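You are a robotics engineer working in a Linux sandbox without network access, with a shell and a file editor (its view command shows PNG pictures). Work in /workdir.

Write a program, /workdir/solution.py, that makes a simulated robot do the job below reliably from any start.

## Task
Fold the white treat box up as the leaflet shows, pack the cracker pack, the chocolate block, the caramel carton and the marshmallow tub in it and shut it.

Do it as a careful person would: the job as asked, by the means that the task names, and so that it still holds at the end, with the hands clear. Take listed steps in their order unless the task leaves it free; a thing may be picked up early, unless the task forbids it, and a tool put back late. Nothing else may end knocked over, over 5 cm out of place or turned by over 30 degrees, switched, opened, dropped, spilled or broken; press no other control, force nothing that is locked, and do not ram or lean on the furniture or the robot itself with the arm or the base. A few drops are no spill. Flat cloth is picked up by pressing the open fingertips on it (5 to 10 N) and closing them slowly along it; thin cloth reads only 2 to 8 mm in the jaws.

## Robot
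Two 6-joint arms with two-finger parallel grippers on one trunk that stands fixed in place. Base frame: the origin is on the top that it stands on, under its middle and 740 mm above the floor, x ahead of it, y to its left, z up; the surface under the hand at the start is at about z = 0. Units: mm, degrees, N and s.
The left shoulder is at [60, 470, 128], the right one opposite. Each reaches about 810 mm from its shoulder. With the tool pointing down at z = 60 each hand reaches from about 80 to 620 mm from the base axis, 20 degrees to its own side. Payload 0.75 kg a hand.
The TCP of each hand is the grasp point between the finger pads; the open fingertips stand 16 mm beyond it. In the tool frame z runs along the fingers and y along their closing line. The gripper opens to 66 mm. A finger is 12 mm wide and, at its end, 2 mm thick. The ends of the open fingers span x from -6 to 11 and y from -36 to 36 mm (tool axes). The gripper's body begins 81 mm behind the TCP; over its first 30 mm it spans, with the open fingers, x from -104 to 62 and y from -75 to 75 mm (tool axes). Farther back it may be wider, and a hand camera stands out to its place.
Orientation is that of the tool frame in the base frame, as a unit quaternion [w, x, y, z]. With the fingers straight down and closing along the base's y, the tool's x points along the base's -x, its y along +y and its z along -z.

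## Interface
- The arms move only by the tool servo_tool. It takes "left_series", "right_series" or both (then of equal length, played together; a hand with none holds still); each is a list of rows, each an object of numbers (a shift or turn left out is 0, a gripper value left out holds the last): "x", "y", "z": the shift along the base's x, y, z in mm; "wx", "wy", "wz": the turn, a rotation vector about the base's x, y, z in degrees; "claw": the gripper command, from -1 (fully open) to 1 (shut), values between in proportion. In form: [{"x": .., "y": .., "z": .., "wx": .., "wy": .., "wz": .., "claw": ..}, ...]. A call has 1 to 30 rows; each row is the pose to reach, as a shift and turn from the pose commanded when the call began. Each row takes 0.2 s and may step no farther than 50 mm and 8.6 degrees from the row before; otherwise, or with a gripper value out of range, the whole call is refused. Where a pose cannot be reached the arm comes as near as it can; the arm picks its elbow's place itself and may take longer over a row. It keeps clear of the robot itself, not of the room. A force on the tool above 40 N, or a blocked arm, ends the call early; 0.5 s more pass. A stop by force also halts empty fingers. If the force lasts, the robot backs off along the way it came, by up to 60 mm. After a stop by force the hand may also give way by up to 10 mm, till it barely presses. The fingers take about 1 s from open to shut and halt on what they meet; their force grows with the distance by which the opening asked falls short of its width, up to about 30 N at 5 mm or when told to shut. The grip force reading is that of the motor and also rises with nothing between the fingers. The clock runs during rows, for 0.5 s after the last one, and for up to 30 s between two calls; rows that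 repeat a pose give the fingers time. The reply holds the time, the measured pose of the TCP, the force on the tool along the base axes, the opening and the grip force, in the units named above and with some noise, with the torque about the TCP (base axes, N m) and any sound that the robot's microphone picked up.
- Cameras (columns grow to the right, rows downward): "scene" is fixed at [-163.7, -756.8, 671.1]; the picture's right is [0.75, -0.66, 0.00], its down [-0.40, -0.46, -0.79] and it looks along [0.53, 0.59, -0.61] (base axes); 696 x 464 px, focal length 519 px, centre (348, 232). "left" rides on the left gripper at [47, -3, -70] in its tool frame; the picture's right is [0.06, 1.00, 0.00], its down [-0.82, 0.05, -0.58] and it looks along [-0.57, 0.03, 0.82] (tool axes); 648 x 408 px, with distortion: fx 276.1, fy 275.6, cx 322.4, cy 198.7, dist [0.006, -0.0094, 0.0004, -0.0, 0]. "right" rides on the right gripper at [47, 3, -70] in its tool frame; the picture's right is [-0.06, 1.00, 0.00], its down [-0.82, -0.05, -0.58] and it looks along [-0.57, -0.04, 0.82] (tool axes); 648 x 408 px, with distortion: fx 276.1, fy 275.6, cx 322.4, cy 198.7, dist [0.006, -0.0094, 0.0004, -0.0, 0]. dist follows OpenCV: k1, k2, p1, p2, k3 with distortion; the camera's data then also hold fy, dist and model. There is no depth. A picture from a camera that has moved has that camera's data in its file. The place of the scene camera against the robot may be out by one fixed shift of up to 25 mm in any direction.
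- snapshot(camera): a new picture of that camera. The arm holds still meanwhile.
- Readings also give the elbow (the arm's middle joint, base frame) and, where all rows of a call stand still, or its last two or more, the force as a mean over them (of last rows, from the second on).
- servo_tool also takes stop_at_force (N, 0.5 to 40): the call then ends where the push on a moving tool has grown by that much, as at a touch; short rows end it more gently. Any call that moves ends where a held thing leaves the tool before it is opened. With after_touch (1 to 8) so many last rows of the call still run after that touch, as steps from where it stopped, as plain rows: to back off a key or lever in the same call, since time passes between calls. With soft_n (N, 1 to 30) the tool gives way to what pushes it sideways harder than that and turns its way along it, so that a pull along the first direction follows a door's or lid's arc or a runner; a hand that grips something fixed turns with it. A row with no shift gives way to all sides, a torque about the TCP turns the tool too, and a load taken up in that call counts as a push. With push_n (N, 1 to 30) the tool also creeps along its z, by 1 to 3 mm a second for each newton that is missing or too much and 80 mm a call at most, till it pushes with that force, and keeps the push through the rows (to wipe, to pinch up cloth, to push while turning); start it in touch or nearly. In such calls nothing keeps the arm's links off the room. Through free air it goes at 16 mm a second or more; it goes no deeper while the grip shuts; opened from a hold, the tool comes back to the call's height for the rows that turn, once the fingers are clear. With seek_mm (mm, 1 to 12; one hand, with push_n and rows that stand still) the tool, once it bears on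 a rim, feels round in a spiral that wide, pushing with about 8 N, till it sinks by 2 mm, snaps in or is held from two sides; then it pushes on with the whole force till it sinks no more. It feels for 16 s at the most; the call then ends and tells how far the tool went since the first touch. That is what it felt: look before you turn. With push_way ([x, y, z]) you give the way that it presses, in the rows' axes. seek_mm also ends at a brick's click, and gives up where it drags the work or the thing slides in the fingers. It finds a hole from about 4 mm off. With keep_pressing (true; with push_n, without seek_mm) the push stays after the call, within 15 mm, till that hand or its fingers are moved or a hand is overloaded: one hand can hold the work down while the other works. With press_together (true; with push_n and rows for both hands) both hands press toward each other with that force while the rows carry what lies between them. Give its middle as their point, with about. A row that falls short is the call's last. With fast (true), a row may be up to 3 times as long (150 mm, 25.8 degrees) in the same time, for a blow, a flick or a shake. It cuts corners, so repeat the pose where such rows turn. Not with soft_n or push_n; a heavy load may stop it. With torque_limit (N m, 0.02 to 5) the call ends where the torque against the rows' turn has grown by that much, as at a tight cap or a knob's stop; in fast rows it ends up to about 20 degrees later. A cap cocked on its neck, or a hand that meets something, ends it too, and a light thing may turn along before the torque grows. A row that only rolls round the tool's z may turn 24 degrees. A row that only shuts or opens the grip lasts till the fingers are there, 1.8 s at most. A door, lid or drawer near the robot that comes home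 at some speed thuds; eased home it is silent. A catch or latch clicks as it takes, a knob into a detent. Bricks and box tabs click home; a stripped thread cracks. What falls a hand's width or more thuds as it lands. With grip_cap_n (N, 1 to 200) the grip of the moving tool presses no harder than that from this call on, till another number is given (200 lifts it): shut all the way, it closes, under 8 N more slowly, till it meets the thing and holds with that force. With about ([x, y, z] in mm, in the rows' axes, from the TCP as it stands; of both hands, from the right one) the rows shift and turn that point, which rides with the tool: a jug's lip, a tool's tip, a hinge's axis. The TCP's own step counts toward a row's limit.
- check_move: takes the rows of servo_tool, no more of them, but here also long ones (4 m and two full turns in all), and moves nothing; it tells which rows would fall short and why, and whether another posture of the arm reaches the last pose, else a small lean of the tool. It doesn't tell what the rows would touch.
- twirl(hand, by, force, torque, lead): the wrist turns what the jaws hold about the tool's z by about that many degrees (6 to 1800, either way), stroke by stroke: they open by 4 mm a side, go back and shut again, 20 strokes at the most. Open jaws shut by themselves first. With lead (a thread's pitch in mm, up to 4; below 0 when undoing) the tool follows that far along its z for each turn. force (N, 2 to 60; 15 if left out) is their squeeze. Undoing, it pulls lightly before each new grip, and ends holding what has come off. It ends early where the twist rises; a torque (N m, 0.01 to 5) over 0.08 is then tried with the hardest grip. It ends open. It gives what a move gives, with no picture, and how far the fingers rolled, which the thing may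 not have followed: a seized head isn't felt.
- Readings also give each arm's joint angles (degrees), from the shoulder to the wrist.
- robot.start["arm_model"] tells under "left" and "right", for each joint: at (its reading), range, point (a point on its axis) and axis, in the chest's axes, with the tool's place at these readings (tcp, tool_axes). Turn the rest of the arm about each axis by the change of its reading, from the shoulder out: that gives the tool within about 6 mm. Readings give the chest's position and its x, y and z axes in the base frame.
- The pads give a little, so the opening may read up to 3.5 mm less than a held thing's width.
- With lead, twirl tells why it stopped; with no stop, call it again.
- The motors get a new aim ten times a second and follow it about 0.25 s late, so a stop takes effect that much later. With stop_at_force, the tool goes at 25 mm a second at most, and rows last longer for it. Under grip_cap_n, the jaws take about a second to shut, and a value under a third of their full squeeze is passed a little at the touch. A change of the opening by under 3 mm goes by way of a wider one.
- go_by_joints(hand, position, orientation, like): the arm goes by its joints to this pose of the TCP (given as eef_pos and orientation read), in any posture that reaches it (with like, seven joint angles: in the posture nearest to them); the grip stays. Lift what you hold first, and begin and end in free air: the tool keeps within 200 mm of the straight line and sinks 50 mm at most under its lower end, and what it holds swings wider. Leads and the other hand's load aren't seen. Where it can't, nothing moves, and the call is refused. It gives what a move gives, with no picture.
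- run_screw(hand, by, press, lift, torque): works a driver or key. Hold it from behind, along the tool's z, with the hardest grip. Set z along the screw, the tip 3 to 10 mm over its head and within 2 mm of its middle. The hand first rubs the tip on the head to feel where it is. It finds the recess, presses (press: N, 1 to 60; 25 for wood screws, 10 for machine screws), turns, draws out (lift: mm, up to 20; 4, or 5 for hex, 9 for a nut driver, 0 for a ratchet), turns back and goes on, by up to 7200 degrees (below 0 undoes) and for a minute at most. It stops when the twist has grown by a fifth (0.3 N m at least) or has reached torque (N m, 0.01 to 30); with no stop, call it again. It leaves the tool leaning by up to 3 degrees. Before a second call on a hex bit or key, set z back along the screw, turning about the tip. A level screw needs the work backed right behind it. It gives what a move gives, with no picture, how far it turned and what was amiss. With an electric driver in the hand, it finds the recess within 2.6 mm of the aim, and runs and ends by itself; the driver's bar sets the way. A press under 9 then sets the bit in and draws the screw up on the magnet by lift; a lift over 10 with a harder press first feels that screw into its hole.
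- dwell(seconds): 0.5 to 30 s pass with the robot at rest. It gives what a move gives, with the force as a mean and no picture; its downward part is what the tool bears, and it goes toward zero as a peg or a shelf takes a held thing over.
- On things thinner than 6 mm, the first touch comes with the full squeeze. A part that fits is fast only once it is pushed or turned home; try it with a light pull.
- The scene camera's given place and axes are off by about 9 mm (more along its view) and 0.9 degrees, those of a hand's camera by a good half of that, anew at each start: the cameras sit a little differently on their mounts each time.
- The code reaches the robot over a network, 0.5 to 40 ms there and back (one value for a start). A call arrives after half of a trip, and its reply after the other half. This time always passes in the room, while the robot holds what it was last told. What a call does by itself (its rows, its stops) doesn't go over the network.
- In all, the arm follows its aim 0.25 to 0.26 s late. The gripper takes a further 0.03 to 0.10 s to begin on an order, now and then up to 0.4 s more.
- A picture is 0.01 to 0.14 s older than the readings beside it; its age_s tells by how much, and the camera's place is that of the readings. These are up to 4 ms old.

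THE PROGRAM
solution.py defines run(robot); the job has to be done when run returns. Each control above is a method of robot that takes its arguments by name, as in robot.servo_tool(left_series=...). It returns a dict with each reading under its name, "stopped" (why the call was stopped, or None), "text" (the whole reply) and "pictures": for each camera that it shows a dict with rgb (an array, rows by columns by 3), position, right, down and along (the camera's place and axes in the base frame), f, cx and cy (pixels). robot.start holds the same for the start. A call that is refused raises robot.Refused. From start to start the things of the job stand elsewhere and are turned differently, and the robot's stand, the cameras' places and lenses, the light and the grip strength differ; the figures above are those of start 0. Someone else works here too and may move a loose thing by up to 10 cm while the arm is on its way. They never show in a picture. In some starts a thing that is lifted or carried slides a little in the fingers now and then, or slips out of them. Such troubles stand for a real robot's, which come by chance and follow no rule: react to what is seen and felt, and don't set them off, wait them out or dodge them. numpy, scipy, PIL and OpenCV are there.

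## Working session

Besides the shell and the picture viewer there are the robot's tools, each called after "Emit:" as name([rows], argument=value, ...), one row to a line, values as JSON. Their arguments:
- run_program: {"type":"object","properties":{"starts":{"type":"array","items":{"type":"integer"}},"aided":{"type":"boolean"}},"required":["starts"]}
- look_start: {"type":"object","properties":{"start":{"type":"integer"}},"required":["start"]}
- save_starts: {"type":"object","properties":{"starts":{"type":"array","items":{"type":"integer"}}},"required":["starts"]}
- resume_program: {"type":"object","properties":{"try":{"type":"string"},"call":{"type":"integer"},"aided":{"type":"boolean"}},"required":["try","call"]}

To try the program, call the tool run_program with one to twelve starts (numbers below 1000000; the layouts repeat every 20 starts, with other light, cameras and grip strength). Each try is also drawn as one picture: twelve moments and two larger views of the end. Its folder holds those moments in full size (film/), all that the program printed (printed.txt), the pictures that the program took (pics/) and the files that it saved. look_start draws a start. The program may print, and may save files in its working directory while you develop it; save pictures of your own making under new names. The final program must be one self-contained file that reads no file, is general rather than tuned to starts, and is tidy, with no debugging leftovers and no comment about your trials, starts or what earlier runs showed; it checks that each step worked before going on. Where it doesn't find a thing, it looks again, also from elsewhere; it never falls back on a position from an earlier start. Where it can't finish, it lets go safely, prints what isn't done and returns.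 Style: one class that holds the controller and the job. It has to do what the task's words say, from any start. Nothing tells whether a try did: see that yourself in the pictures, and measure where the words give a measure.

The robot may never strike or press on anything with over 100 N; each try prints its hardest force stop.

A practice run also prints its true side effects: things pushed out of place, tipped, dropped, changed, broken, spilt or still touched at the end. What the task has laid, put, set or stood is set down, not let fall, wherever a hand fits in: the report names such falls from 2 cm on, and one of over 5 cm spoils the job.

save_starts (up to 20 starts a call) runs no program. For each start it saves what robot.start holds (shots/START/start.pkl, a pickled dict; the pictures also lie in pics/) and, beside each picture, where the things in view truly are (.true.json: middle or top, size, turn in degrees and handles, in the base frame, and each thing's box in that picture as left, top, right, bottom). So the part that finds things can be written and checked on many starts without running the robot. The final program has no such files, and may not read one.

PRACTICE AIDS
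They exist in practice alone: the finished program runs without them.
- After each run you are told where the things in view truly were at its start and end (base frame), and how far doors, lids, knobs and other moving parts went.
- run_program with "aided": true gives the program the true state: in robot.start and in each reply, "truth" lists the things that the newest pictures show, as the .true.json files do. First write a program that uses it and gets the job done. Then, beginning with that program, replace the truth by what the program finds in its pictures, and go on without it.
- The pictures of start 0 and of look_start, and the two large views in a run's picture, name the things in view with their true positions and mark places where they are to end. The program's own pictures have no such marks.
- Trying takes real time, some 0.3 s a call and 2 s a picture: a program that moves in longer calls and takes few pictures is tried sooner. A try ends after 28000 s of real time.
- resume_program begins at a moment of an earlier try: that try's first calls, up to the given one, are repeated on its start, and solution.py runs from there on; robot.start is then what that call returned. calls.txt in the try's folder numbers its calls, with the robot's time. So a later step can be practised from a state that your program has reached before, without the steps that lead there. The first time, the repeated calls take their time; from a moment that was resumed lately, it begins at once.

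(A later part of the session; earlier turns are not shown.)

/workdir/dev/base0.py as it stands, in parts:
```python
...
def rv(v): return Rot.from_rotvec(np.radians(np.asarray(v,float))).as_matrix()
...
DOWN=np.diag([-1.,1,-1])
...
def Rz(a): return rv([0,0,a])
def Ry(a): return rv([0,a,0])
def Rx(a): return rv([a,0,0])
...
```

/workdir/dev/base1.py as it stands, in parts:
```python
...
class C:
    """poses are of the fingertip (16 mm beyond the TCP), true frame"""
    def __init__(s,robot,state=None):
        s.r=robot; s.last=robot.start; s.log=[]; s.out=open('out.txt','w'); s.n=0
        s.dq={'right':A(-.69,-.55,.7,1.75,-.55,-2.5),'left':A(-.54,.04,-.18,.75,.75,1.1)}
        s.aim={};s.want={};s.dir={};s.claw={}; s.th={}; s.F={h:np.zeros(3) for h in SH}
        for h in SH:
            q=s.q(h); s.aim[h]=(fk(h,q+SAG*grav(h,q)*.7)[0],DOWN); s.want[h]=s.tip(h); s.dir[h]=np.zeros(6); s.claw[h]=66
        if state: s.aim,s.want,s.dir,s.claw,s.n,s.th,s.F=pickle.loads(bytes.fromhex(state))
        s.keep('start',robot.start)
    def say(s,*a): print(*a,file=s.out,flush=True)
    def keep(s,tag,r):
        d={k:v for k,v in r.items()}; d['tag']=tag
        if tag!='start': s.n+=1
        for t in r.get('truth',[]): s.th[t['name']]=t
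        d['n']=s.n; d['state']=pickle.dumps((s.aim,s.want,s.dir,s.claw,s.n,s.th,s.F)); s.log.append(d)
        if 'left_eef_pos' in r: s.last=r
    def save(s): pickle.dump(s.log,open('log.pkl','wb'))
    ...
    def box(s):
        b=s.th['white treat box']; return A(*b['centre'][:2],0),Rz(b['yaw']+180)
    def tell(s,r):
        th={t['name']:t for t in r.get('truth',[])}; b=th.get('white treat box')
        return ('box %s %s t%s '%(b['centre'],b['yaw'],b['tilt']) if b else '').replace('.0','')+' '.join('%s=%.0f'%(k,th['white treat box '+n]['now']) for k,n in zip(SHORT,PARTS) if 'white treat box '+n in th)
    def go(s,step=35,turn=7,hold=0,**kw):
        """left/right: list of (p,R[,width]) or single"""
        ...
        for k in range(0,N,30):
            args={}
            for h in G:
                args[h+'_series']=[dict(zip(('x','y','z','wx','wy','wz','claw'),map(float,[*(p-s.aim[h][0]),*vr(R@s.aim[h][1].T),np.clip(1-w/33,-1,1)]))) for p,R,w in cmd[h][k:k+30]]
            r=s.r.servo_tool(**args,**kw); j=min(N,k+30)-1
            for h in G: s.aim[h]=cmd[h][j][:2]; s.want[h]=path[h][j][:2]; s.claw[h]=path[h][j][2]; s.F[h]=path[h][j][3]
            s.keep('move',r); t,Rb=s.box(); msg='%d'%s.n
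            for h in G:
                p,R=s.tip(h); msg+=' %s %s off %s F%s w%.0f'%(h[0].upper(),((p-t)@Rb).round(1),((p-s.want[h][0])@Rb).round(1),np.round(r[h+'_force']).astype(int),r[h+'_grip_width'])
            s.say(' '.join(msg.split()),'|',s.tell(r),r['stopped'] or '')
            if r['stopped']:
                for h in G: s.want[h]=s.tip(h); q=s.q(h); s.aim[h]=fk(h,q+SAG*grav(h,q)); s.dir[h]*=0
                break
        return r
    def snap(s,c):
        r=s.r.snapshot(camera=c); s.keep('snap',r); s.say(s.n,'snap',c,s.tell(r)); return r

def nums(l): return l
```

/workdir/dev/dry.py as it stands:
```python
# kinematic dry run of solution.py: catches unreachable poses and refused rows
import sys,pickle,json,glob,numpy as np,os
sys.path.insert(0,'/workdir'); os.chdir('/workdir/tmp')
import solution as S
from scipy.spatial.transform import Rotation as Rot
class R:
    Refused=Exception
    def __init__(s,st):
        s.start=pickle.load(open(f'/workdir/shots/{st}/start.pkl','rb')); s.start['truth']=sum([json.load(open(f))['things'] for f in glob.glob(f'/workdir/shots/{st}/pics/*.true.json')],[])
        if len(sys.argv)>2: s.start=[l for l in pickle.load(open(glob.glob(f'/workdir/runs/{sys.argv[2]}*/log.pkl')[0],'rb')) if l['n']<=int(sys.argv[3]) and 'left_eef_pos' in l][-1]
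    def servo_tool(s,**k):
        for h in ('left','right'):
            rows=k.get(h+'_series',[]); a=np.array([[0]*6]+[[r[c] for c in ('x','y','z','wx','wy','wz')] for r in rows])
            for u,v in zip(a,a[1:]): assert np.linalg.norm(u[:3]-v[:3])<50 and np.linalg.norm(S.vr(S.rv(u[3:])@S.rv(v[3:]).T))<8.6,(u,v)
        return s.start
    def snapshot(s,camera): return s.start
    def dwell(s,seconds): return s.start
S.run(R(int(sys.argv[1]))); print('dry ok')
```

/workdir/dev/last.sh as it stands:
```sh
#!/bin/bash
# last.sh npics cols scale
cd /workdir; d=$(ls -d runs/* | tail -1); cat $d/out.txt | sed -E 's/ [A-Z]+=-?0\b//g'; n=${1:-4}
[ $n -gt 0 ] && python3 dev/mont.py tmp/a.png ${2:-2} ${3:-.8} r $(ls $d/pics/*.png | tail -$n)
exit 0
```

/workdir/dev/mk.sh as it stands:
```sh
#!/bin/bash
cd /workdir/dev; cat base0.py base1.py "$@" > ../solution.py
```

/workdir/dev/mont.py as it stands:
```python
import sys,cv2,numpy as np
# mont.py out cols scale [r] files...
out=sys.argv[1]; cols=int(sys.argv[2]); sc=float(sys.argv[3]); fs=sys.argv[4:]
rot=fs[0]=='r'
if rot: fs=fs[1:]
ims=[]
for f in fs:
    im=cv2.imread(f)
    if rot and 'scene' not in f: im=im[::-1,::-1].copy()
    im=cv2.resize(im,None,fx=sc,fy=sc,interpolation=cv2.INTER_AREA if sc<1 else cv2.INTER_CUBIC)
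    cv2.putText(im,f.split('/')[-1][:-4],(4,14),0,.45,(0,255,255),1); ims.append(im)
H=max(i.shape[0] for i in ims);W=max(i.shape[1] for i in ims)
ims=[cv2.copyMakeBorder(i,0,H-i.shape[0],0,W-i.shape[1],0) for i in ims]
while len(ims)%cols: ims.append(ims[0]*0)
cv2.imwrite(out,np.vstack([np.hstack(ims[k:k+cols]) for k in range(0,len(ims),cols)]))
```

View /workdir/tmp/a.png

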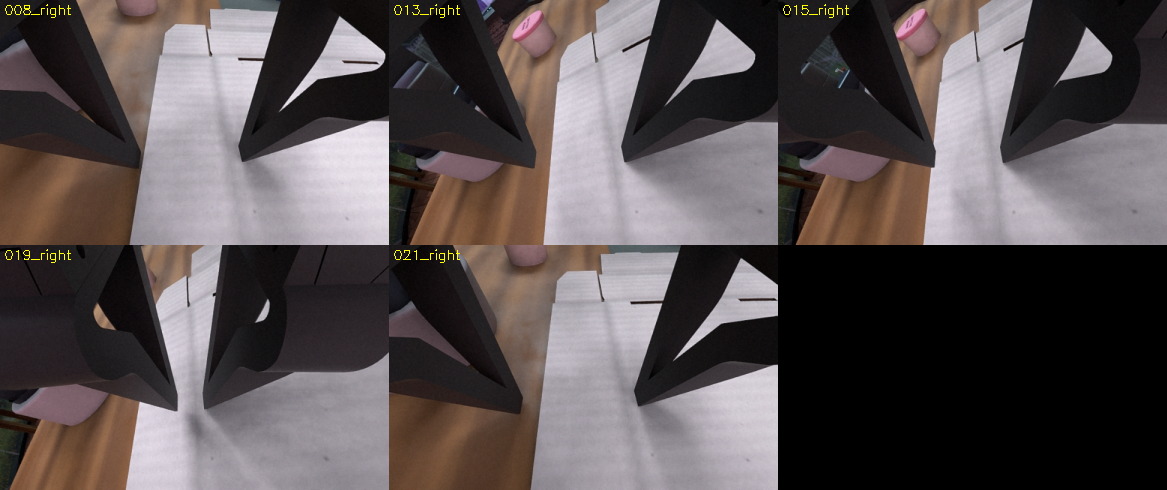

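```bash
cd /workdir/dev; python3 - <<'E'
s=open('base1.py').read()
s=s.replace("def nums(l): return l","""np.set_printoptions(suppress=True)
PIV={'left side':(91.5,0),'right side':(-91.5,0),'front wall':(0,96.5),'back wall':(0,-96.6)}
def boxpose(truth):
    th={t['name']:t for t in truth}; b0=th['white treat box']; a=[(0,0)]; b=[b0['centre'][:2]]
    for k,v in PIV.items():
        if 'white treat box '+k in th: a.append(v); b.append(th['white treat box '+k]['pivot'][:2])
    a=np.array(a,float);b=np.array(b); U=a-a.mean(0);V=b-b.mean(0); y=np.radians(b0['yaw']+180)
    R=Rz(np.degrees(np.arctan2((U[:,0]*V[:,1]-U[:,1]*V[:,0]).sum()+3000*np.sin(y),(U*V).sum()+3000*np.cos(y))))
    return np.r_[b.mean(0)-R[:2,:2]@a.mean(0),0],R
""")
s=s.replace("""        b=s.th['white treat box']; return A(*b['centre'][:2],0),Rz(b['yaw']+180)
""","""        for l in s.log[::-1]:
            if any(t['name']=='white treat box' for t in l['truth']): return boxpose(l['truth'])
    def fix(s): s.T=s.box()
    def W(s,x,y,z,R=None,w=None,F=None):
        t,Rb=s.T; return (t+Rb@A(x,y,z),None if R is None else Rb@R,w,None if F is None else Rb@A(*F))
""").replace("        s.keep('start',robot.start)\n","        s.keep('start',robot.start); s.fix()\n")
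open('base1.py','w').write(s)
E
cat > e4.py <<'E'
def run(robot):
    b=C(robot); W=b.W
    try:
        RR=Rz(90)@DOWN
        b.go(left=W(0,300,150,Rx(-25)@Rz(-90)@DOWN,66),right=W(-115,0,120,RR,66)); b.snap('right')
        for cap in (10,25):
            b.fix(); b.go(right=W(-115,0,15,RR,66))
            P=A(-82,0,3)
            def at(a,w,F=15,c=None):
                R=Ry(a); return W(*(P+R@A(-w/2,0,0)),R@RR,c,(0,0,-F))
            b.go(right=[at(-3,66,0),at(-3,66)],step=4)
            b.go(right=at(-3,66,c=50),hold=3,grip_cap_n=cap)
            for a in (0,5,15): b.go(right=at(a,64),turn=1)
            b.snap('right')
            b.go(right=[at(0,66,0,66),W(-115,0,15)],step=5)
        b.fix(); RL=Rx(-20)@Rz(-90)@DOWN
        RS=Rz(35)@Ry(-50)@RR
        b.go(left=W(-20,20,20,Ry(15)@RL,66),right=W(-150,-90,50,RR,66),grip_cap_n=200)
        b.go(left=[W(-20,20,12),W(-20,20,12,F=(0,0,-20))],step=5)
        b.fix()
        RS=Ry(-55)@RR
        def lo(x,y,z,F=(0,0,0)): return W(*(A(x,y,z)+Ry(-55)@A(10,0,0)),RS,20,F)
        b.go(right=lo(-150,-90,20))
    finally: b.save()
E
./mk.sh e4.py; python3 dry.py 10 2>&1 | tail -3
```

```text
dry ok
```

```bash
cd /workdir/dev; cat > e4.py <<'E'
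def run(robot):
    b=C(robot); W=b.W
    try:
        RR=Rz(90)@DOWN; RL=Rz(-90)@DOWN
        b.go(left=W(0,300,150,Rx(-25)@RL,66),right=W(-115,0,120,RR,66)); b.snap('right')
        for cap in (10,25):
            b.fix(); b.go(right=W(-115,0,15,RR,66))
            P=A(-82,0,3)
            def at(a,w,F=15,c=None):
                R=Ry(a); return W(*(P+R@A(-w/2,0,0)),R@RR,c,(0,0,-F))
            b.go(right=[at(-3,66,0),at(-3,66)],step=4)
            b.go(right=at(-3,66,c=50),hold=3,grip_cap_n=cap)
            for a in (0,5,15): b.go(right=at(a,64),turn=1)
            b.snap('right')
            b.go(right=[at(0,66,0,66),W(-115,0,15)],step=5)
        b.fix()
        b.go(right=W(-115,0,80),grip_cap_n=200)
        RS=Rx(-50)@Rz(-20)@DOWN
        b.go(right=[W(0,60,80,Rx(20)@RR),W(0,60,15)],left=W(0,215,80,Rx(-50)@DOWN,0))
        b.go(right=[W(0,60,5),W(0,60,5,F=(0,0,-20))],step=5); b.snap('right')
        b.fix()
        b.go(left=[W(0,206,15),W(0,206,1,F=(0,0,-3))],step=10); b.snap('left')
        b.go(left=W(0,197,1,F=(0,-6,-2)),step=2); b.snap('left')
        b.go(left=W(0,197,8,F=(0,-6,0)),step=1); b.snap('left')
        b.go(left=W(0,190,20,F=(0,0,0)),step=2); b.snap('right')
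    finally: b.save()
E
./mk.sh e4.py; python3 dry.py 10 2>&1 | tail -3
```

```text
dry ok
```

```bash
cd /workdir/dev; sed -i 's/Rx(-50)@DOWN,0/Rx(-38)@DOWN,0/; s/W(0,215,80/W(-60,215,80/; s/W(0,206,/W(-60,209,/g; s/W(0,197,/W(-60,200,/g; s/W(0,190,/W(-60,192,/; s/W(0,60,/W(-45,50,/g' e4.py; ./mk.sh e4.py; python3 dry.py 10 2>&1 | tail -3
```

```text
dry ok
```

Emit:
run_program(starts=[10], aided=true)

```text
start 10: the program ran to its end; ended at 47 s after 30 calls; force stops 1, the hardest at 40 N; side effects: none; picture: runs/008_start10/film.png
truly, at the start (base frame, mm): white treat box middle [231.0, -58.0, 2.0], turned 179.0 degrees; cracker pack middle [262.0, 212.0, 15.0], turned -36.0 degrees; white treat box inside top [231.0, -59.0, 3.0], turned 179.0 degrees; chocolate block middle [365.0, 211.0, 10.0], turned -32.0 degrees; caramel carton middle [356.0, 350.0, 15.0], turned -102.0 degrees; marshmallow tub middle [55.0, 145.0, 18.0], turned 95.0 degrees; white treat box lid flap middle [228.0, -405.0, 2.0], turned to 0.0 degrees (shut 90.0, open 0.0); white treat box left lid wing middle [335.0, -298.0, 2.0], turned to 0.0 degrees (shut 90.0, open 0.0); coconut collar middle [350.0, 440.0, 15.0], turned -90.0 degrees; top shoot middle [460.0, 477.0, 29.0], turned -90.0 degrees; large trunk ring middle [375.0, 545.0, 8.0], turned -90.0 degrees; white treat box lid middle [229.0, -294.0, 2.0], turned to 0.0 degrees (shut 90.0, open 0.0); small coconut middle [460.0, 529.0, 21.0], turned -90.0 degrees; medium trunk ring middle [290.0, 545.0, 8.0], turned -90.0 degrees; palm crown middle [230.0, 440.0, 13.0], turned -90.0 degrees; small coconut middle [460.0, 581.0, 21.0], turned -90.0 degrees
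truly, at the end (base frame, mm): white treat box middle [232.0, -58.0, 2.0], turned 179.0 degrees; cracker pack middle [262.0, 212.0, 15.0], turned -36.0 degrees; white treat box inside top [232.0, -59.0, 3.0], turned 179.0 degrees; chocolate block middle [365.0, 211.0, 10.0], turned -32.0 degrees; caramel carton middle [356.0, 350.0, 15.0], turned -102.0 degrees; marshmallow tub middle [55.0, 145.0, 18.0], turned 95.0 degrees; white treat box inner wall middle [234.0, 118.0, 2.0], turned to -0.0 degrees (shut 90.0, open 0.0); white treat box right side middle [116.0, -56.0, 2.0], turned to 0.1 degrees (shut 90.0, open 0.0); white treat box wall top middle [233.0, 91.0, 2.0], turned to -0.0 degrees (shut 90.0, open 0.0); white treat box front wall middle [233.0, 63.0, 2.0], turned to 0.0 degrees (shut 90.0, open 0.0); white treat box right front ear middle [118.0, 66.0, 2.0], turned to 0.0 degrees (shut 90.0, open 0.0); white treat box left side middle [348.0, -59.0, 2.0], turned to -0.0 degrees (shut 90.0, open 0.0); white treat box back wall middle [231.0, -178.0, 2.0], turned to 0.0 degrees (shut 90.0, open 0.0); white treat box left front ear middle [349.0, 64.0, 2.0], turned to 0.0 degrees (shut 90.0, open 0.0); white treat box right back ear middle [115.0, -177.0, 2.0], turned to 0.1 degrees (shut 90.0, open 0.0); white treat box left back ear middle [346.0, -179.0, 2.0], turned to 0.1 degrees (shut 90.0, open 0.0)
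truly, parts that move: white treat box lid flap turns from 90 (shut) to 0 (open) degrees: 0 at the start, 0 to 0 on the way, 0 at the end; white treat box left lid wing turns from 90 (shut) to 0 (open) degrees: 0 at the start, 0 to 0 on the way, 0 at the end; white treat box lid turns from 90 (shut) to 0 (open) degrees: 0 at the start, 0 to 0 on the way, 0 at the end; white treat box right side turns from 90 (shut) to 0 (open) degrees: 0 at the start, 0 to 8.8 on the way, 0.1 at the end; white treat box right back ear turns from 90 (shut) to 0 (open) degrees: 0 at the start, 0 to 0.1 on the way, 0.1 at the end; white treat box right front ear turns from 90 (shut) to 0 (open) degrees: -0 at the start, -0 to -0 on the way, 0 at the end; white treat box inner wall turns from 90 (shut) to 0 (open) degrees: 0 at the start, 0 to 0 on the way, -0 at the end; white treat box back wall turns from 90 (shut) to 0 (open) degrees: -0 at the start, -0 to 0.1 on the way, 0 at the end
```

```bash
/workdir/dev/last.sh 6 3 .6
```

```text
1 L [ 1.9 301.4 151.1] off [0.3 1.7 1.1] F[0 0 2] w66 R [-114.9 -0.4 122.2] off [ 0.3 -0.9 2.2] F[ -2 -10 -3] w66 | box [231, -58, 2] 179 t0 
2 snap right box [231, -58, 2] 179 t0
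3 R [-114.4 1.4 19.1] off [0.6 1.4 4.1] F[1 5 2] w66 | box [231, -58, 2] 179 t0 
4 R [-114.3 -0.2 0.8] off [ 0.6 -0.2 -0.5] F[ 0 -4 13] w66 | box [231, -58, 2] 179 t0 
5 R [-112.8 0. 0.5] off [-0.4 -0.3 -0.7] F[ 0 -1 12] w53 | box [229, -57, 2] 180 t0 
6 R [-112.9 0.1 1.9] off [-1.5 -0.2 -1.1] F[-1 3 12] w53 | box [229, -57, 2] 180 t0 RS=3 
7 R [-112.5 0.1 4.3] off [-1.3 -0.2 -1.4] F[-3 -3 12] w52 | box [229, -57, 2] 180 t0 RS=9 
8 R [-110.6 0. 8.6] off [-0.3 -0.3 -2.7] F[ 0 1 10] w49 | box [229, -57, 2] 180 t0 
9 snap right box [229, -57, 2] 180 t0
10 R [-114.9 -0.8 13.7] off [ 1.1 -1.2 -1.3] F[ 0 -2 -3] w66 | box [232, -58, 2] 179 t0 
11 R [-114.9 -0.7 13.9] off [ 0.1 -0.7 -1.1] F[ 0 0 -4] w66 | box [232, -58, 2] 179 t0 
12 R [-114.9 -1.4 0.8] off [ 0.1 -1.4 -0.5] F[ 0 -1 15] w66 | box [232, -58, 2] 179 t0 
13 R [-113.2 -1.2 0.6] off [-1. -1.3 -0.6] F[-1 -1 13] w53 | box [229, -58, 2] 180 t0 
14 R [-113.3 -1.1 1.8] off [-2.1 -1.2 -1.2] F[-1 1 12] w53 | box [229, -58, 2] 180 t0 RS=3 
15 R [-112.9 -1.3 4.1] off [-1.9 -1.4 -1.7] F[-1 1 14] w53 | box [229, -58, 2] 180 t0 RS=9 
16 R [-110.4 -1. 8.6] off [-0.3 -1.1 -2.7] F[-3 -5 11] w50 | box [229, -58, 2] 180 t0 
17 snap right box [229, -58, 2] 180 t0
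18 R [-114.5 -1.8 14. ] off [ 0.1 -1.4 -1. ] F[-1 -5 -4] w66 | box [232, -58, 2] 179 t0 
19 R [-114. -1.7 77.9] off [ 1. -1.7 -2.1] F[-1 -2 -5] w66 | box [232, -58, 2] 179 t0 
20 L [-60.3 216.3 77.8] off [-0.3 1.3 -2.2] F[ 4 -4 -3] w0 R [-44.7 50.5 20.3] off [0.3 0.5 5.3] F[-1 -3 3] w66 | box [232, -58, 2] 179 t0 
21 R [-44.1 49.9 5.1] off [ 0.8 -0.1 0.1] F[ 3 6 24] w66 | box [232, -58, 2] 179 t0 
22 snap right box [232, -58, 2] 179 t0
23 L [-60.8 210.9 1.6] off [-0.8 1.9 0.6] F[-2 1 2] w0 | box [232, -58, 2] 179 t0 
24 snap left box [232, -58, 2] 179 t0
25 L [-59.3 205.1 4.2] off [0.7 5.1 3.2] F[ 0 -2 2] w0 | box [232, -58, 2] 179 t0 stopped in row 4 (left hand): the force on the tool passed its limit at 40 N (the readings are from after the stop); the commanded pose is now the measured one
26 snap left box [232, -58, 2] 179 t0
27 L [-59.9 198. 9.8] off [ 0.1 -2. 1.8] F[0 0 3] w0 | box [232, -58, 2] 179 t0 
28 snap left box [232, -58, 2] 179 t0
29 L [-59.9 195.7 17. ] off [ 0.1 3.7 -3. ] F[ 3 -4 -1] w0 | box [232, -58, 2] 179 t0 
30 snap right box [232, -58, 2] 179 t0
```

View /workdir/tmp/a.png

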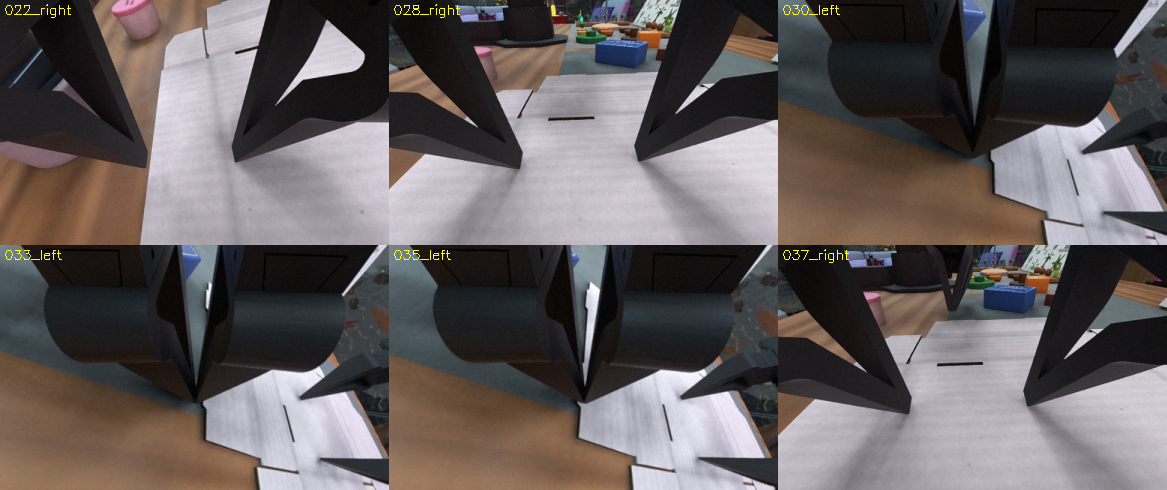

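```bash
cd /workdir/dev; sed -i "s/w%.0f'%(h\[0\]/w%.1f g%.0f'%(h[0]/; s/r\[h+'_grip_width'\])$/r[h+'_grip_width'],r[h+'_finger_force'])/" base1.py; python3 - <<'E'
import pickle
for f in ('007','008'):
  print([(l['n'],l['right_grip_width'],l['right_finger_force'],l['t']) for l in pickle.load(open(f'../runs/{f}_start10/log.pkl','rb')) if l['tag']=='move' and 4<l['n']<18])
E
cat > e4.py <<'E'
def run(robot):
    b=C(robot); W=b.W
    try:
        RR=Rz(90)@DOWN; RL=Rz(-90)@DOWN
        b.go(left=W(0,300,150,Rx(-25)@RL,66),right=W(-115,0,120,RR,66)); b.snap('right')
        for cap,N,top,turn in ((12,25,20,7),(12,25,35,7),(12,25,50,7)):
            b.fix(); b.go(right=W(-112,0,25,RR,66))
            def at(a,w,x,F=N,c=None):
                R=Ry(a); return W(*(A(x,0,3)+R@A(-w/2,0,0)),R@RR,c,(0,0,-F))
            b.go(right=[at(-3,66,-79,0),at(-3,66,-79)],step=6)
            r=b.go(right=at(-3,60,-79,c=40),hold=3,grip_cap_n=cap); b.fix()
            w=r['right_grip_width']; x=-139.3+w
            b.go(right=at(top,w,x),turn=turn)
            b.snap('right')
            b.go(right=at(top,66,x,N,66),hold=3)
            b.go(right=[at(top,66,x,0),W(-105,0,70)],step=15); b.go(right=W(-115,0,70,RR))
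    finally: b.save()
E
./mk.sh e4.py; python3 dry.py 10 2>&1 | tail -3
```

```text
[(5, 65.9, 0.1, 7.9), (6, 57.7, 2.5, 9.6), (8, 50.9, 0.0, 11.6), (9, 50.2, 0.1, 13.1), (10, 50.2, 0.1, 14.9), (12, 38.1, 0.1, 16.5), (14, 26.7, 0.0, 18.1), (15, 14.5, 0.1, 20.1), (17, 65.8, 0.1, 22.1)]
[(5, 52.7, 7.7, 9.9), (6, 52.6, 7.0, 11.2), (7, 52.4, 6.3, 13.0), (8, 49.4, 0.1, 15.9), (10, 66.0, 0.1, 17.9), (11, 66.0, 0.0, 18.9), (12, 65.8, 0.0, 21.0), (13, 53.1, 7.3, 23.1), (14, 53.0, 7.1, 24.7), (15, 52.8, 6.0, 26.4), (16, 49.6, 0.0, 29.4)]
dry ok
```

Emit:
run_program(starts=[10], aided=true)

```text
start 10: the program ran to its end; ended at 46 s after 26 calls; force stops 0; side effects: none; picture: runs/009_start10/film.png
truly, at the start (base frame, mm): white treat box middle [231.0, -58.0, 2.0], turned 179.0 degrees; cracker pack middle [262.0, 212.0, 15.0], turned -36.0 degrees; white treat box inside top [231.0, -59.0, 3.0], turned 179.0 degrees; chocolate block middle [365.0, 211.0, 10.0], turned -32.0 degrees; caramel carton middle [356.0, 350.0, 15.0], turned -102.0 degrees; marshmallow tub middle [55.0, 145.0, 18.0], turned 95.0 degrees; white treat box lid flap middle [228.0, -405.0, 2.0], turned to 0.0 degrees (shut 90.0, open 0.0); white treat box left lid wing middle [335.0, -298.0, 2.0], turned to 0.0 degrees (shut 90.0, open 0.0); coconut collar middle [350.0, 440.0, 15.0], turned -90.0 degrees; top shoot middle [460.0, 477.0, 29.0], turned -90.0 degrees; large trunk ring middle [375.0, 545.0, 8.0], turned -90.0 degrees; white treat box lid middle [229.0, -294.0, 2.0], turned to 0.0 degrees (shut 90.0, open 0.0); small coconut middle [460.0, 529.0, 21.0], turned -90.0 degrees; medium trunk ring middle [290.0, 545.0, 8.0], turned -90.0 degrees; palm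 crown middle [230.0, 440.0, 13.0], turned -90.0 degrees; small coconut middle [460.0, 581.0, 21.0], turned -90.0 degrees
truly, at the end (base frame, mm): white treat box middle [223.0, -58.0, 2.0], turned -179.0 degrees; cracker pack middle [262.0, 212.0, 15.0], turned -36.0 degrees; white treat box inside top [223.0, -60.0, 3.0], turned -179.0 degrees; chocolate block middle [365.0, 211.0, 10.0], turned -32.0 degrees; caramel carton middle [356.0, 350.0, 15.0], turned -102.0 degrees; marshmallow tub middle [55.0, 145.0, 18.0], turned 95.0 degrees; white treat box right side middle [112.0, -60.0, 16.0], turned to 36.0 degrees (shut 90.0, open 0.0); white treat box right front ear middle [110.0, 63.0, 16.0], turned to 0.0 degrees (shut 90.0, open 0.0); white treat box front wall middle [221.0, 63.0, 2.0], turned to 0.3 degrees (shut 90.0, open 0.0); white treat box back wall middle [225.0, -179.0, 2.0], turned to 0.1 degrees (shut 90.0, open 0.0); white treat box wall top middle [220.0, 90.0, 2.0], turned to -0.0 degrees (shut 90.0, open 0.0); white treat box inner wall middle [220.0, 117.0, 2.0], turned to -0.0 degrees (shut 90.0, open 0.0); palm crown middle [230.0, 440.0, 13.0], turned -90.0 degrees; white treat box left side middle [338.0, -56.0, 2.0], turned to 0.1 degrees (shut 90.0, open 0.0); white treat box left front ear middle [336.0, 66.0, 2.0], turned to 0.1 degrees (shut 90.0, open 0.0); coconut collar middle [350.0, 440.0, 15.0], turned -90.0 degrees
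truly, parts that move: white treat box lid flap turns from 90 (shut) to 0 (open) degrees: 0 at the start, 0 to 0 on the way, 0 at the end; white treat box left lid wing turns from 90 (shut) to 0 (open) degrees: 0 at the start, 0 to 0 on the way, 0 at the end; white treat box lid turns from 90 (shut) to 0 (open) degrees: 0 at the start, 0 to 0 on the way, 0 at the end; white treat box right side turns from 90 (shut) to 0 (open) degrees: 0 at the start, 0 to 42.9 on the way, 36 at the end; white treat box right back ear turns from 90 (shut) to 0 (open) degrees: 0 at the start, 0 to 0.1 on the way, 0.1 at the end; white treat box right front ear turns from 90 (shut) to 0 (open) degrees: -0 at the start, -0 to -0 on the way, 0 at the end; white treat box inner wall turns from 90 (shut) to 0 (open) degrees: 0 at the start, 0 to 0 on the way, -0 at the end; white treat box back wall turns from 90 (shut) to 0 (open) degrees: -0 at the start, -0 to 0.1 on the way, 0.1 at the end
```

```bash
/workdir/dev/last.sh 3 3 .6
```

```text
1 L [ 2.2 301.3 150.9] off [0.5 1.5 0.9] F[ 3 -2 3] w66.0 g0 R [-114. -1.3 122. ] off [ 1.2 -1.8 2. ] F[ -2 -10 -2] w66.0 g0 | box [231, -58, 2] 179 t0 
2 snap right box [231, -58, 2] 179 t0
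3 R [-112. 0.7 29.6] off [-0. 0.7 4.6] F[0 1 2] w66.0 g0 | box [231, -58, 2] 179 t0 
4 R [-112.1 -0.5 0.6] off [-0.2 -0.5 -0.7] F[ 0 -1 26] w65.6 g0 | box [231, -58, 2] 179 t0 
5 R [-110.5 -0.2 0.6] off [-6.1 -0.2 -0.9] F[-3 4 27] w57.7 g11 | box [227, -57, 2] 180 t0 
6 R [-100.5 0. 9.2] off [ 6.2 -1.7 -3.6] F[ 3 4 18] w39.4 g0 | box [225, -58, 2] -180 t0 RS=6 
7 snap right box [225, -58, 2] -180 t0 RS=6
8 R [-111.9 -0.2 13.3] off [-1.3 -1.9 -0.9] F[-4 -6 22] w64.3 g0 | box [225, -58, 2] -180 t0 RS=6 
9 R [-102.5 0.8 67.1] off [ 0.7 -0.7 -2.9] F[ 2 7 -3] w65.8 g0 | box [225, -58, 2] -180 t0 RS=6 
10 R [-113.3 1.8 69.3] off [-0.1 0.3 -0.7] F[ 1 11 -1] w65.8 g0 | box [225, -58, 2] -180 t0 RS=6 
11 R [-112.6 1.2 29. ] off [-0.6 1.2 4. ] F[ 0 -3 3] w65.8 g0 | box [225, -58, 2] -180 t0 RS=6 
12 R [-111. -0.3 0.7] off [ 1. -0.3 -0.6] F[ 1 9 25] w65.4 g0 | box [225, -58, 2] -180 t0 RS=6 
13 R [-109.9 0.2 0.7] off [-5.5 -0. -0.8] F[-2 0 24] w58.2 g12 | box [220, -57, 2] -180 t0 RS=6 
14 R [-111.1 0.3 16.3] off [-2.6 -0.6 -3.4] F[-2 0 17] w44.4 g9 | box [224, -58, 2] -180 t0 RS=43 
15 snap right box [224, -58, 2] -180 t0 RS=43
16 R [-118.3 -0.4 21. ] off [-6.6 -1.2 -0.9] F[-1 2 23] w62.7 g0 | box [224, -58, 2] -180 t0 RS=20 
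17 R [-110.5 0.1 67.1] off [-0.6 -0.3 -2.9] F[ 1 4 -3] w65.6 g0 | box [225, -58, 2] -180 t0 RS=20 
18 R [-118.8 1.5 70. ] off [1.2 1.1 0. ] F[1 8 0] w65.6 g0 | box [225, -58, 2] -180 t0 RS=20 
19 R [-111.6 1.3 29.4] off [0.4 1.3 4.4] F[0 6 2] w65.6 g0 | box [225, -58, 2] -180 t0 RS=20 
20 R [-110.5 -1.4 0.7] off [ 1.5 -1.4 -0.5] F[ 1 1 26] w65.2 g0 | box [225, -58, 2] -180 t0 RS=20 
21 R [-107.3 -1.7 0.4] off [-2.9 -1.3 -1. ] F[-1 0 25] w54.8 g11 | box [221, -57, 2] -179 t0 RS=20 
22 R [-106.5 -1.9 21.7] off [-1.6 -2.9 -2.3] F[-1 -3 23] w47.7 g0 | box [223, -58, 2] -179 t0 RS=36 
23 snap right box [223, -58, 2] -179 t0 RS=36
24 R [-110.9 -2.5 27.3] off [-3.2 -3.7 -1. ] F[-3 -7 23] w62.6 g0 | box [223, -58, 2] -179 t0 RS=36 
25 R [-107.1 0. 66.6] off [-0.1 -1.1 -3.4] F[-2 -3 -4] w66.0 g0 | box [223, -58, 2] -179 t0 RS=36 
26 R [-116.1 1.1 70.2] off [0.9 0. 0.2] F[2 7 0] w66.0 g0 | box [223, -58, 2] -179 t0 RS=36 
```

```bash
cd /workdir/dev; cat > st.py <<'E'
import sys,pickle,glob
L=pickle.load(open(glob.glob(f'/workdir/runs/{sys.argv[1]}*/log.pkl')[0],'rb'))
l=[l for l in L if l['n']==int(sys.argv[2])][-1]
open('/workdir/dev/state.py','w').write('STATE=%r\n'%l['state'].hex())
E
python3 st.py 009 26; cat > e5.py <<'E'
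def run(robot):
    b=C(robot,STATE); W=b.W
    try:
        RR=Rz(90)@DOWN; RL=Rz(-90)@DOWN
        b.go(right=W(-150,-40,70,Rx(25)@RR,0))
        b.go(left=[W(-5,70,80,Rx(-25)@RL),W(-5,70,15)],right=W(-150,-40,20))
        b.go(left=[W(-5,70,5.5),W(-5,70,5.5,F=(0,0,-20))],step=5); b.fix()
        def at(a,r=35):
            a=np.radians(a); return W(-91.5-r*np.cos(a)-5*np.sin(a),-40,1.5+r*np.sin(a)-5*np.cos(a))
        for top in (60,90,105,120,135,150,175):
            b.go(right=[at(a) for a in range(30,top,15)]+[at(top)],step=8)
            b.go(right=[at(a) for a in range(top-15,30,-20)],step=15)
        b.snap('right')
        for i in range(2): b.keep('dwell',robot.dwell(seconds=15)); b.say(b.tell(b.last))
    finally: b.save()
E
./mk.sh state.py e5.py; python3 dry.py 10 009 26 2>&1 | tail -3
```

```text
dry ok
```

Emit:
resume_program(try="009_start10", call=26, aided=true)

```text
start 10: the program ran to its end; ended at 119 s after 20 calls; force stops 0; side effects: treat box is still touched; picture: runs/010_start10/film.png
truly, at the start (base frame, mm): white treat box middle [231.0, -58.0, 2.0], turned 179.0 degrees; cracker pack middle [262.0, 212.0, 15.0], turned -36.0 degrees; white treat box inside top [231.0, -59.0, 3.0], turned 179.0 degrees; chocolate block middle [365.0, 211.0, 10.0], turned -32.0 degrees; caramel carton middle [356.0, 350.0, 15.0], turned -102.0 degrees; marshmallow tub middle [55.0, 145.0, 18.0], turned 95.0 degrees; white treat box lid flap middle [228.0, -405.0, 2.0], turned to 0.0 degrees (shut 90.0, open 0.0); white treat box left lid wing middle [335.0, -298.0, 2.0], turned to 0.0 degrees (shut 90.0, open 0.0); coconut collar middle [350.0, 440.0, 15.0], turned -90.0 degrees; top shoot middle [460.0, 477.0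, 29.0], turned -90.0 degrees; large trunk ring middle [375.0, 545.0, 8.0], turned -90.0 degrees; white treat box lid middle [229.0, -294.0, 2.0], turned to 0.0 degrees (shut 90.0, open 0.0); small coconut middle [460.0, 529.0, 21.0], turned -90.0 degrees; medium trunk ring middle [290.0, 545.0, 8.0], turned -90.0 degrees; palm crown middle [230.0, 440.0, 13.0], turned -90.0 degrees; small coconut middle [460.0, 581.0, 21.0], turned -90.0 degrees
truly, at the end (base frame, mm): white treat box middle [225.0, -59.0, 2.0], turned -179.0 degrees; cracker pack middle [262.0, 212.0, 15.0], turned -36.0 degrees; white treat box inside top [225.0, -60.0, 3.0], turned -179.0 degrees; chocolate block middle [365.0, 211.0, 10.0], turned -32.0 degrees; caramel carton middle [356.0, 350.0, 15.0], turned -102.0 degrees; marshmallow tub middle [55.0, 145.0, 18.0], turned 95.0 degrees; white treat box front wall middle [222.0, 62.0, 2.0], turned to 0.1 degrees (shut 90.0, open 0.0); white treat box right side middle [127.0, -61.0, 25.0], turned to 74.6 degrees (shut 90.0, open 0.0); white treat box wall top middle [221.0, 89.0, 2.0], turned to -0.0 degrees (shut 90.0, open 0.0); white treat box right back ear middle [129.0, -181.0, 25.0], turned to -0.9 degrees (shut 90.0, open 0.0); white treat box inner wall middle [220.0, 116.0, 2.0], turned to -0.0 degrees (shut 90.0, open 0.0); white treat box right front ear middle [123.0, 61.0, 25.0], turned to -1.0 degrees (shut 90.0, open 0.0); white treat box left front ear middle [337.0, 67.0, 2.0], turned to 0.1 degrees (shut 90.0, open 0.0); white treat box left side middle [340.0, -56.0, 2.0], turned to 0.1 degrees (shut 90.0, open 0.0); white treat box back wall middle [228.0, -179.0, 2.0], turned to 0.0 degrees (shut 90.0, open 0.0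); white treat box right lid wing middle [125.0, -301.0, 2.0], turned to 0.0 degrees (shut 90.0, open 0.0)
truly, parts that move: white treat box lid flap turns from 90 (shut) to 0 (open) degrees: 0 at the start, 0 to 0 on the way, 0 at the end; white treat box left lid wing turns from 90 (shut) to 0 (open) degrees: 0 at the start, 0 to 0 on the way, 0 at the end; white treat box lid turns from 90 (shut) to 0 (open) degrees: 0 at the start, -0.1 to 0 on the way, -0.1 at the end; white treat box right side turns from 90 (shut) to 0 (open) degrees: 0 at the start, 0 to 139.5 on the way, 74.6 at the end; white treat box right back ear turns from 90 (shut) to 0 (open) degrees: 0 at the start, -9.9 to 0.1 on the way, -0.9 at the end; white treat box right front ear turns from 90 (shut) to 0 (open) degrees: -0 at the start, -9.9 to -0 on the way, -1 at the end; white treat box inner wall turns from 90 (shut) to 0 (open) degrees: 0 at the start, 0 to 0 on the way, -0 at the end; white treat box back wall turns from 90 (shut) to 0 (open) degrees: -0 at the start, -0 to 0.1 on the way, 0 at the end
```

```bash
/workdir/dev/last.sh 1 1 .6
```

```text
27 R [-149.2 -38.7 69.2] off [ 0.8 1.3 -0.8] F[1 8 0] w26.7 g0 | box [223, -58, 2] -179 t0 RS=36 
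28 L [-5.8 68.6 20.8] off [-0.8 -1.4 5.8] F[ 0 -2 3] w66.0 g0 R [-150.1 -42.1 17.6] off [-0.1 -2.1 -2.4] F[-1 -2 -4] w0.0 g7 | box [223, -58, 2] -179 t0 RS=36 
29 L [-6.6 70.6 7. ] off [-1.6 -0.2 1.5] F[-3 7 21] w66.0 g0 | box [223, -58, 2] -179 t0 RS=36 
30 R [-127. -40. 29.5] off [-13. -0.3 0.2] F[-7 -3 4] w0.0 g8 | box [223, -58, 2] -179 t0 RS=59 
31 R [-132.3 -39.9 25.2] off [-11.8 -0.2 2.5] F[-7 -4 8] w0.0 g8 | box [223, -58, 2] -179 t0 RS=50 
32 R [-107.2 -40.5 37.2] off [-9.3 -0.8 0.7] F[-6 -4 -4] w0.0 g8 | box [224, -58, 2] -179 t0 RS=84 
33 R [-136.3 -39.4 20.8] off [-11.8 0.2 3.4] F[-5 0 7] w0.0 g8 | box [224, -58, 2] -179 t0 RS=44 
34 R [-95.5 -39.7 37.5] off [-6.7 0. 0.9] F[-4 -3 4] w0.0 g8 | box [224, -58, 2] -179 t0 RS=97 
35 R [-126.9 -37.7 28.6] off [-7.3 1.9 3.5] F[-5 -4 7] w0.0 g7 | box [224, -58, 2] -179 t0 RS=60 
36 R [-85.3 -38.4 35.2] off [-5.1 1. 0.9] F[-4 -4 0] w0.0 g8 | box [224, -58, 2] -179 t0 RS=110 
37 R [-123. -37.1 25.1] off [-1.3 2. 2.4] F[-1 2 0] w0.0 g8 | box [224, -58, 2] -179 t0 RS=70 
38 R [-81.8 -37.7 31. ] off [-9.3 1.6 1.2] F[-4 1 2] w0.0 g8 | box [224, -58, 2] -179 t0 RS=117 
39 R [-123.9 -37.1 23. ] off [-0.2 1.6 2.8] F[0 0 4] w0.0 g8 | box [224, -58, 2] -179 t0 RS=70 
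40 R [-75.3 -36.5 25.9] off [-9.4 2.8 2.6] F[-5 -2 2] w0.0 g8 | box [224, -58, 2] -179 t0 RS=133 
41 R [-125.5 -39. 18.7] off [-0.3 -0.2 1.2] F[-1 1 1] w0.0 g8 | box [224, -58, 2] -179 t0 RS=71 
42 R [-77.2 -29. 19.9] off [-17.8 10.4 10.3] F[-8 0 13] w0.0 g8 | box [225, -58, 2] -179 t0 RS=140 RFE=-10 RBE=-10 
43 R [-123.7 -38.6 22.1] off [ 0.2 -0. 1.9] F[1 1 0] w0.0 g8 | box [225, -59, 2] -179 t0 RS=75 RFE=-1 RBE=-1 
44 snap right box [225, -59, 2] -179 t0 RS=75 RFE=-1 RBE=-1
box [225, -59, 2] -179 t0 RS=75 RFE=-1 RBE=-1
box [225, -59, 2] -179 t0 RS=75 RFE=-1 RBE=-1
```

```bash
cd /workdir/dev; cat > lib1.py <<'E'
RR=Rz(90)@DOWN; RL=Rz(-90)@DOWN
def ratchet(b,h,c,out,L,R0,tops=(25,35,35),cap=9,N=22,fin=15):
    """c: point on crease, out: outward dir, L: width"""
    c=A(*c,3); out=A(*out,0); ax=np.cross(out,[0,0,1]); W=b.W
    def at(a,w,d,F=N,cl=None,z=0):
        R=rv(ax*a); return W(*(c-out*d+R@out*w/2+[0,0,z]),R@R0,cl,(0,0,-F))
    go=lambda g,**k:b.go(**{h:g},**k)
    d=60-L
    b.fix(); go([at(-3,66,d,0,66,80),at(-3,66,d,0,66,20)]); b.snap(h); go([at(-3,66,d,0),at(-3,66,d)],step=6)
    for top in tops:
        r=go(at(-3,63,d,cl=10),hold=1,grip_cap_n=cap); w=r[h+'_grip_width']
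        if w<25: break
        go([at(top,w,d,cl=10),at(top,w+4,d,cl=w+8)])
        go(at(-3,66,d,cl=66))
    go(at(0,4,2,cl=0,F=10),step=5); go(at(fin,4,2,F=8)); go(at(0,40,2,cl=40,F=0,z=3),step=5); go(at(0,40,2,F=0,z=80))
E
cat > e5.py <<'E'
def run(robot):
    b=C(robot); W=b.W
    try:
        b.go(left=W(0,300,150,Rx(-25)@RL,66),right=W(0,0,120,RR,66))
        ratchet(b,'right',(91.5,0),(1,0),48,RR)
        ratchet(b,'right',(-91.5,-20),(-1,0),48,RR,cap=7,tops=(35,35,35))
        ratchet(b,'right',(87.6,-250),(1,0),39.5,RR)
        b.fix()
        b.go(right=[W(125,-250,80,RR,0),W(125,-250,25)])
        b.go(right=[W(85,-250,30),W(68,-250,22),W(60,-250,10),W(60,-250,6,F=(0,0,-15))],step=6)
        b.go(right=[W(60,-250,25,F=(0,0,0)),W(90,-250,60)],step=6)
        b.snap('right')
    finally: b.save()
E
./mk.sh lib1.py e5.py; python3 dry.py 10 2>&1 | tail -3
```

```text
dry ok
```

Emit:
run_program(starts=[10], aided=true)

```text
start 10: the program ran to its end; ended at 119 s after 53 calls; force stops 0; side effects: none; picture: runs/011_start10/film.png
truly, at the start (base frame, mm): white treat box middle [231.0, -58.0, 2.0], turned 179.0 degrees; cracker pack middle [262.0, 212.0, 15.0], turned -36.0 degrees; white treat box inside top [231.0, -59.0, 3.0], turned 179.0 degrees; chocolate block middle [365.0, 211.0, 10.0], turned -32.0 degrees; caramel carton middle [356.0, 350.0, 15.0], turned -102.0 degrees; marshmallow tub middle [55.0, 145.0, 18.0], turned 95.0 degrees; white treat box lid flap middle [228.0, -405.0, 2.0], turned to 0.0 degrees (shut 90.0, open 0.0); white treat box left lid wing middle [335.0, -298.0, 2.0], turned to 0.0 degrees (shut 90.0, open 0.0); coconut collar middle [350.0, 440.0, 15.0], turned -90.0 degrees; top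 shoot middle [460.0, 477.0, 29.0], turned -90.0 degrees; large trunk ring middle [375.0, 545.0, 8.0], turned -90.0 degrees; white treat box lid middle [229.0, -294.0, 2.0], turned to 0.0 degrees (shut 90.0, open 0.0); small coconut middle [460.0, 529.0, 21.0], turned -90.0 degrees; medium trunk ring middle [290.0, 545.0, 8.0], turned -90.0 degrees; palm crown middle [230.0, 440.0, 13.0], turned -90.0 degrees; small coconut middle [460.0, 581.0, 21.0], turned -90.0 degrees
truly, at the end (base frame, mm): white treat box middle [228.0, -61.0, 2.0], turned -178.0 degrees; cracker pack middle [262.0, 212.0, 15.0], turned -36.0 degrees; white treat box inside top [228.0, -63.0, 3.0], turned -178.0 degrees; chocolate block middle [365.0, 211.0, 10.0], turned -32.0 degrees; caramel carton middle [356.0, 350.0, 15.0], turned -102.0 degrees; marshmallow tub middle [55.0, 145.0, 18.0], turned 95.0 degrees; white treat box left lid wing middle [344.0, -296.0, 2.0], turned to 2.6 degrees (shut 90.0, open 0.0); white treat box lid middle [238.0, -297.0, 2.0], turned to 0.0 degrees (shut 90.0, open 0.0); white treat box lid flap middle [242.0, -408.0, 2.0], turned to 0.3 degrees (shut 90.0, open 0.0); white treat box left back ear middle [348.0, -176.0, 2.0], turned to 0.1 degrees (shut 90.0, open 0.0); white treat box back wall middle [233.0, -181.0, 2.0], turned to -0.0 degrees (shut 90.0, open 0.0); white treat box right lid wing middle [132.0, -305.0, 2.0], turned to 0.4 degrees (shut 90.0, open 0.0); white treat box inner wall middle [221.0, 114.0, 2.0], turned to -0.0 degrees (shut 90.0, open 0.0); white treat box wall top middle [222.0, 87.0, 2.0], turned to -0.0 degrees (shut 90.0, open 0.0); palm crown middle [230.0, 440.0, 13.0], turned -90.0 degrees; white treat box front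 wall middle [223.0, 60.0, 2.0], turned to 0.1 degrees (shut 90.0, open 0.0)
truly, parts that move: white treat box lid flap turns from 90 (shut) to 0 (open) degrees: 0 at the start, 0 to 0.3 on the way, 0.3 at the end; white treat box left lid wing turns from 90 (shut) to 0 (open) degrees: 0 at the start, 0 to 2.6 on the way, 2.6 at the end; white treat box lid turns from 90 (shut) to 0 (open) degrees: 0 at the start, -0.1 to 0.1 on the way, 0 at the end; white treat box left side turns from 90 (shut) to 0 (open) degrees: 0 at the start, 0 to 0.6 on the way, 0.2 at the end; white treat box right side turns from 90 (shut) to 0 (open) degrees: 0 at the start, 0 to 1.3 on the way, 0.2 at the end; white treat box back wall turns from 90 (shut) to 0 (open) degrees: -0 at the start, -0.1 to 0.1 on the way, -0 at the end; white treat box front wall turns from 90 (shut) to 0 (open) degrees: -0 at the start, -0 to 0.2 on the way, 0.1 at the end; white treat box wall top turns from 90 (shut) to 0 (open) degrees: -0 at the start, -0 to -0 on the way, -0 at the end
```

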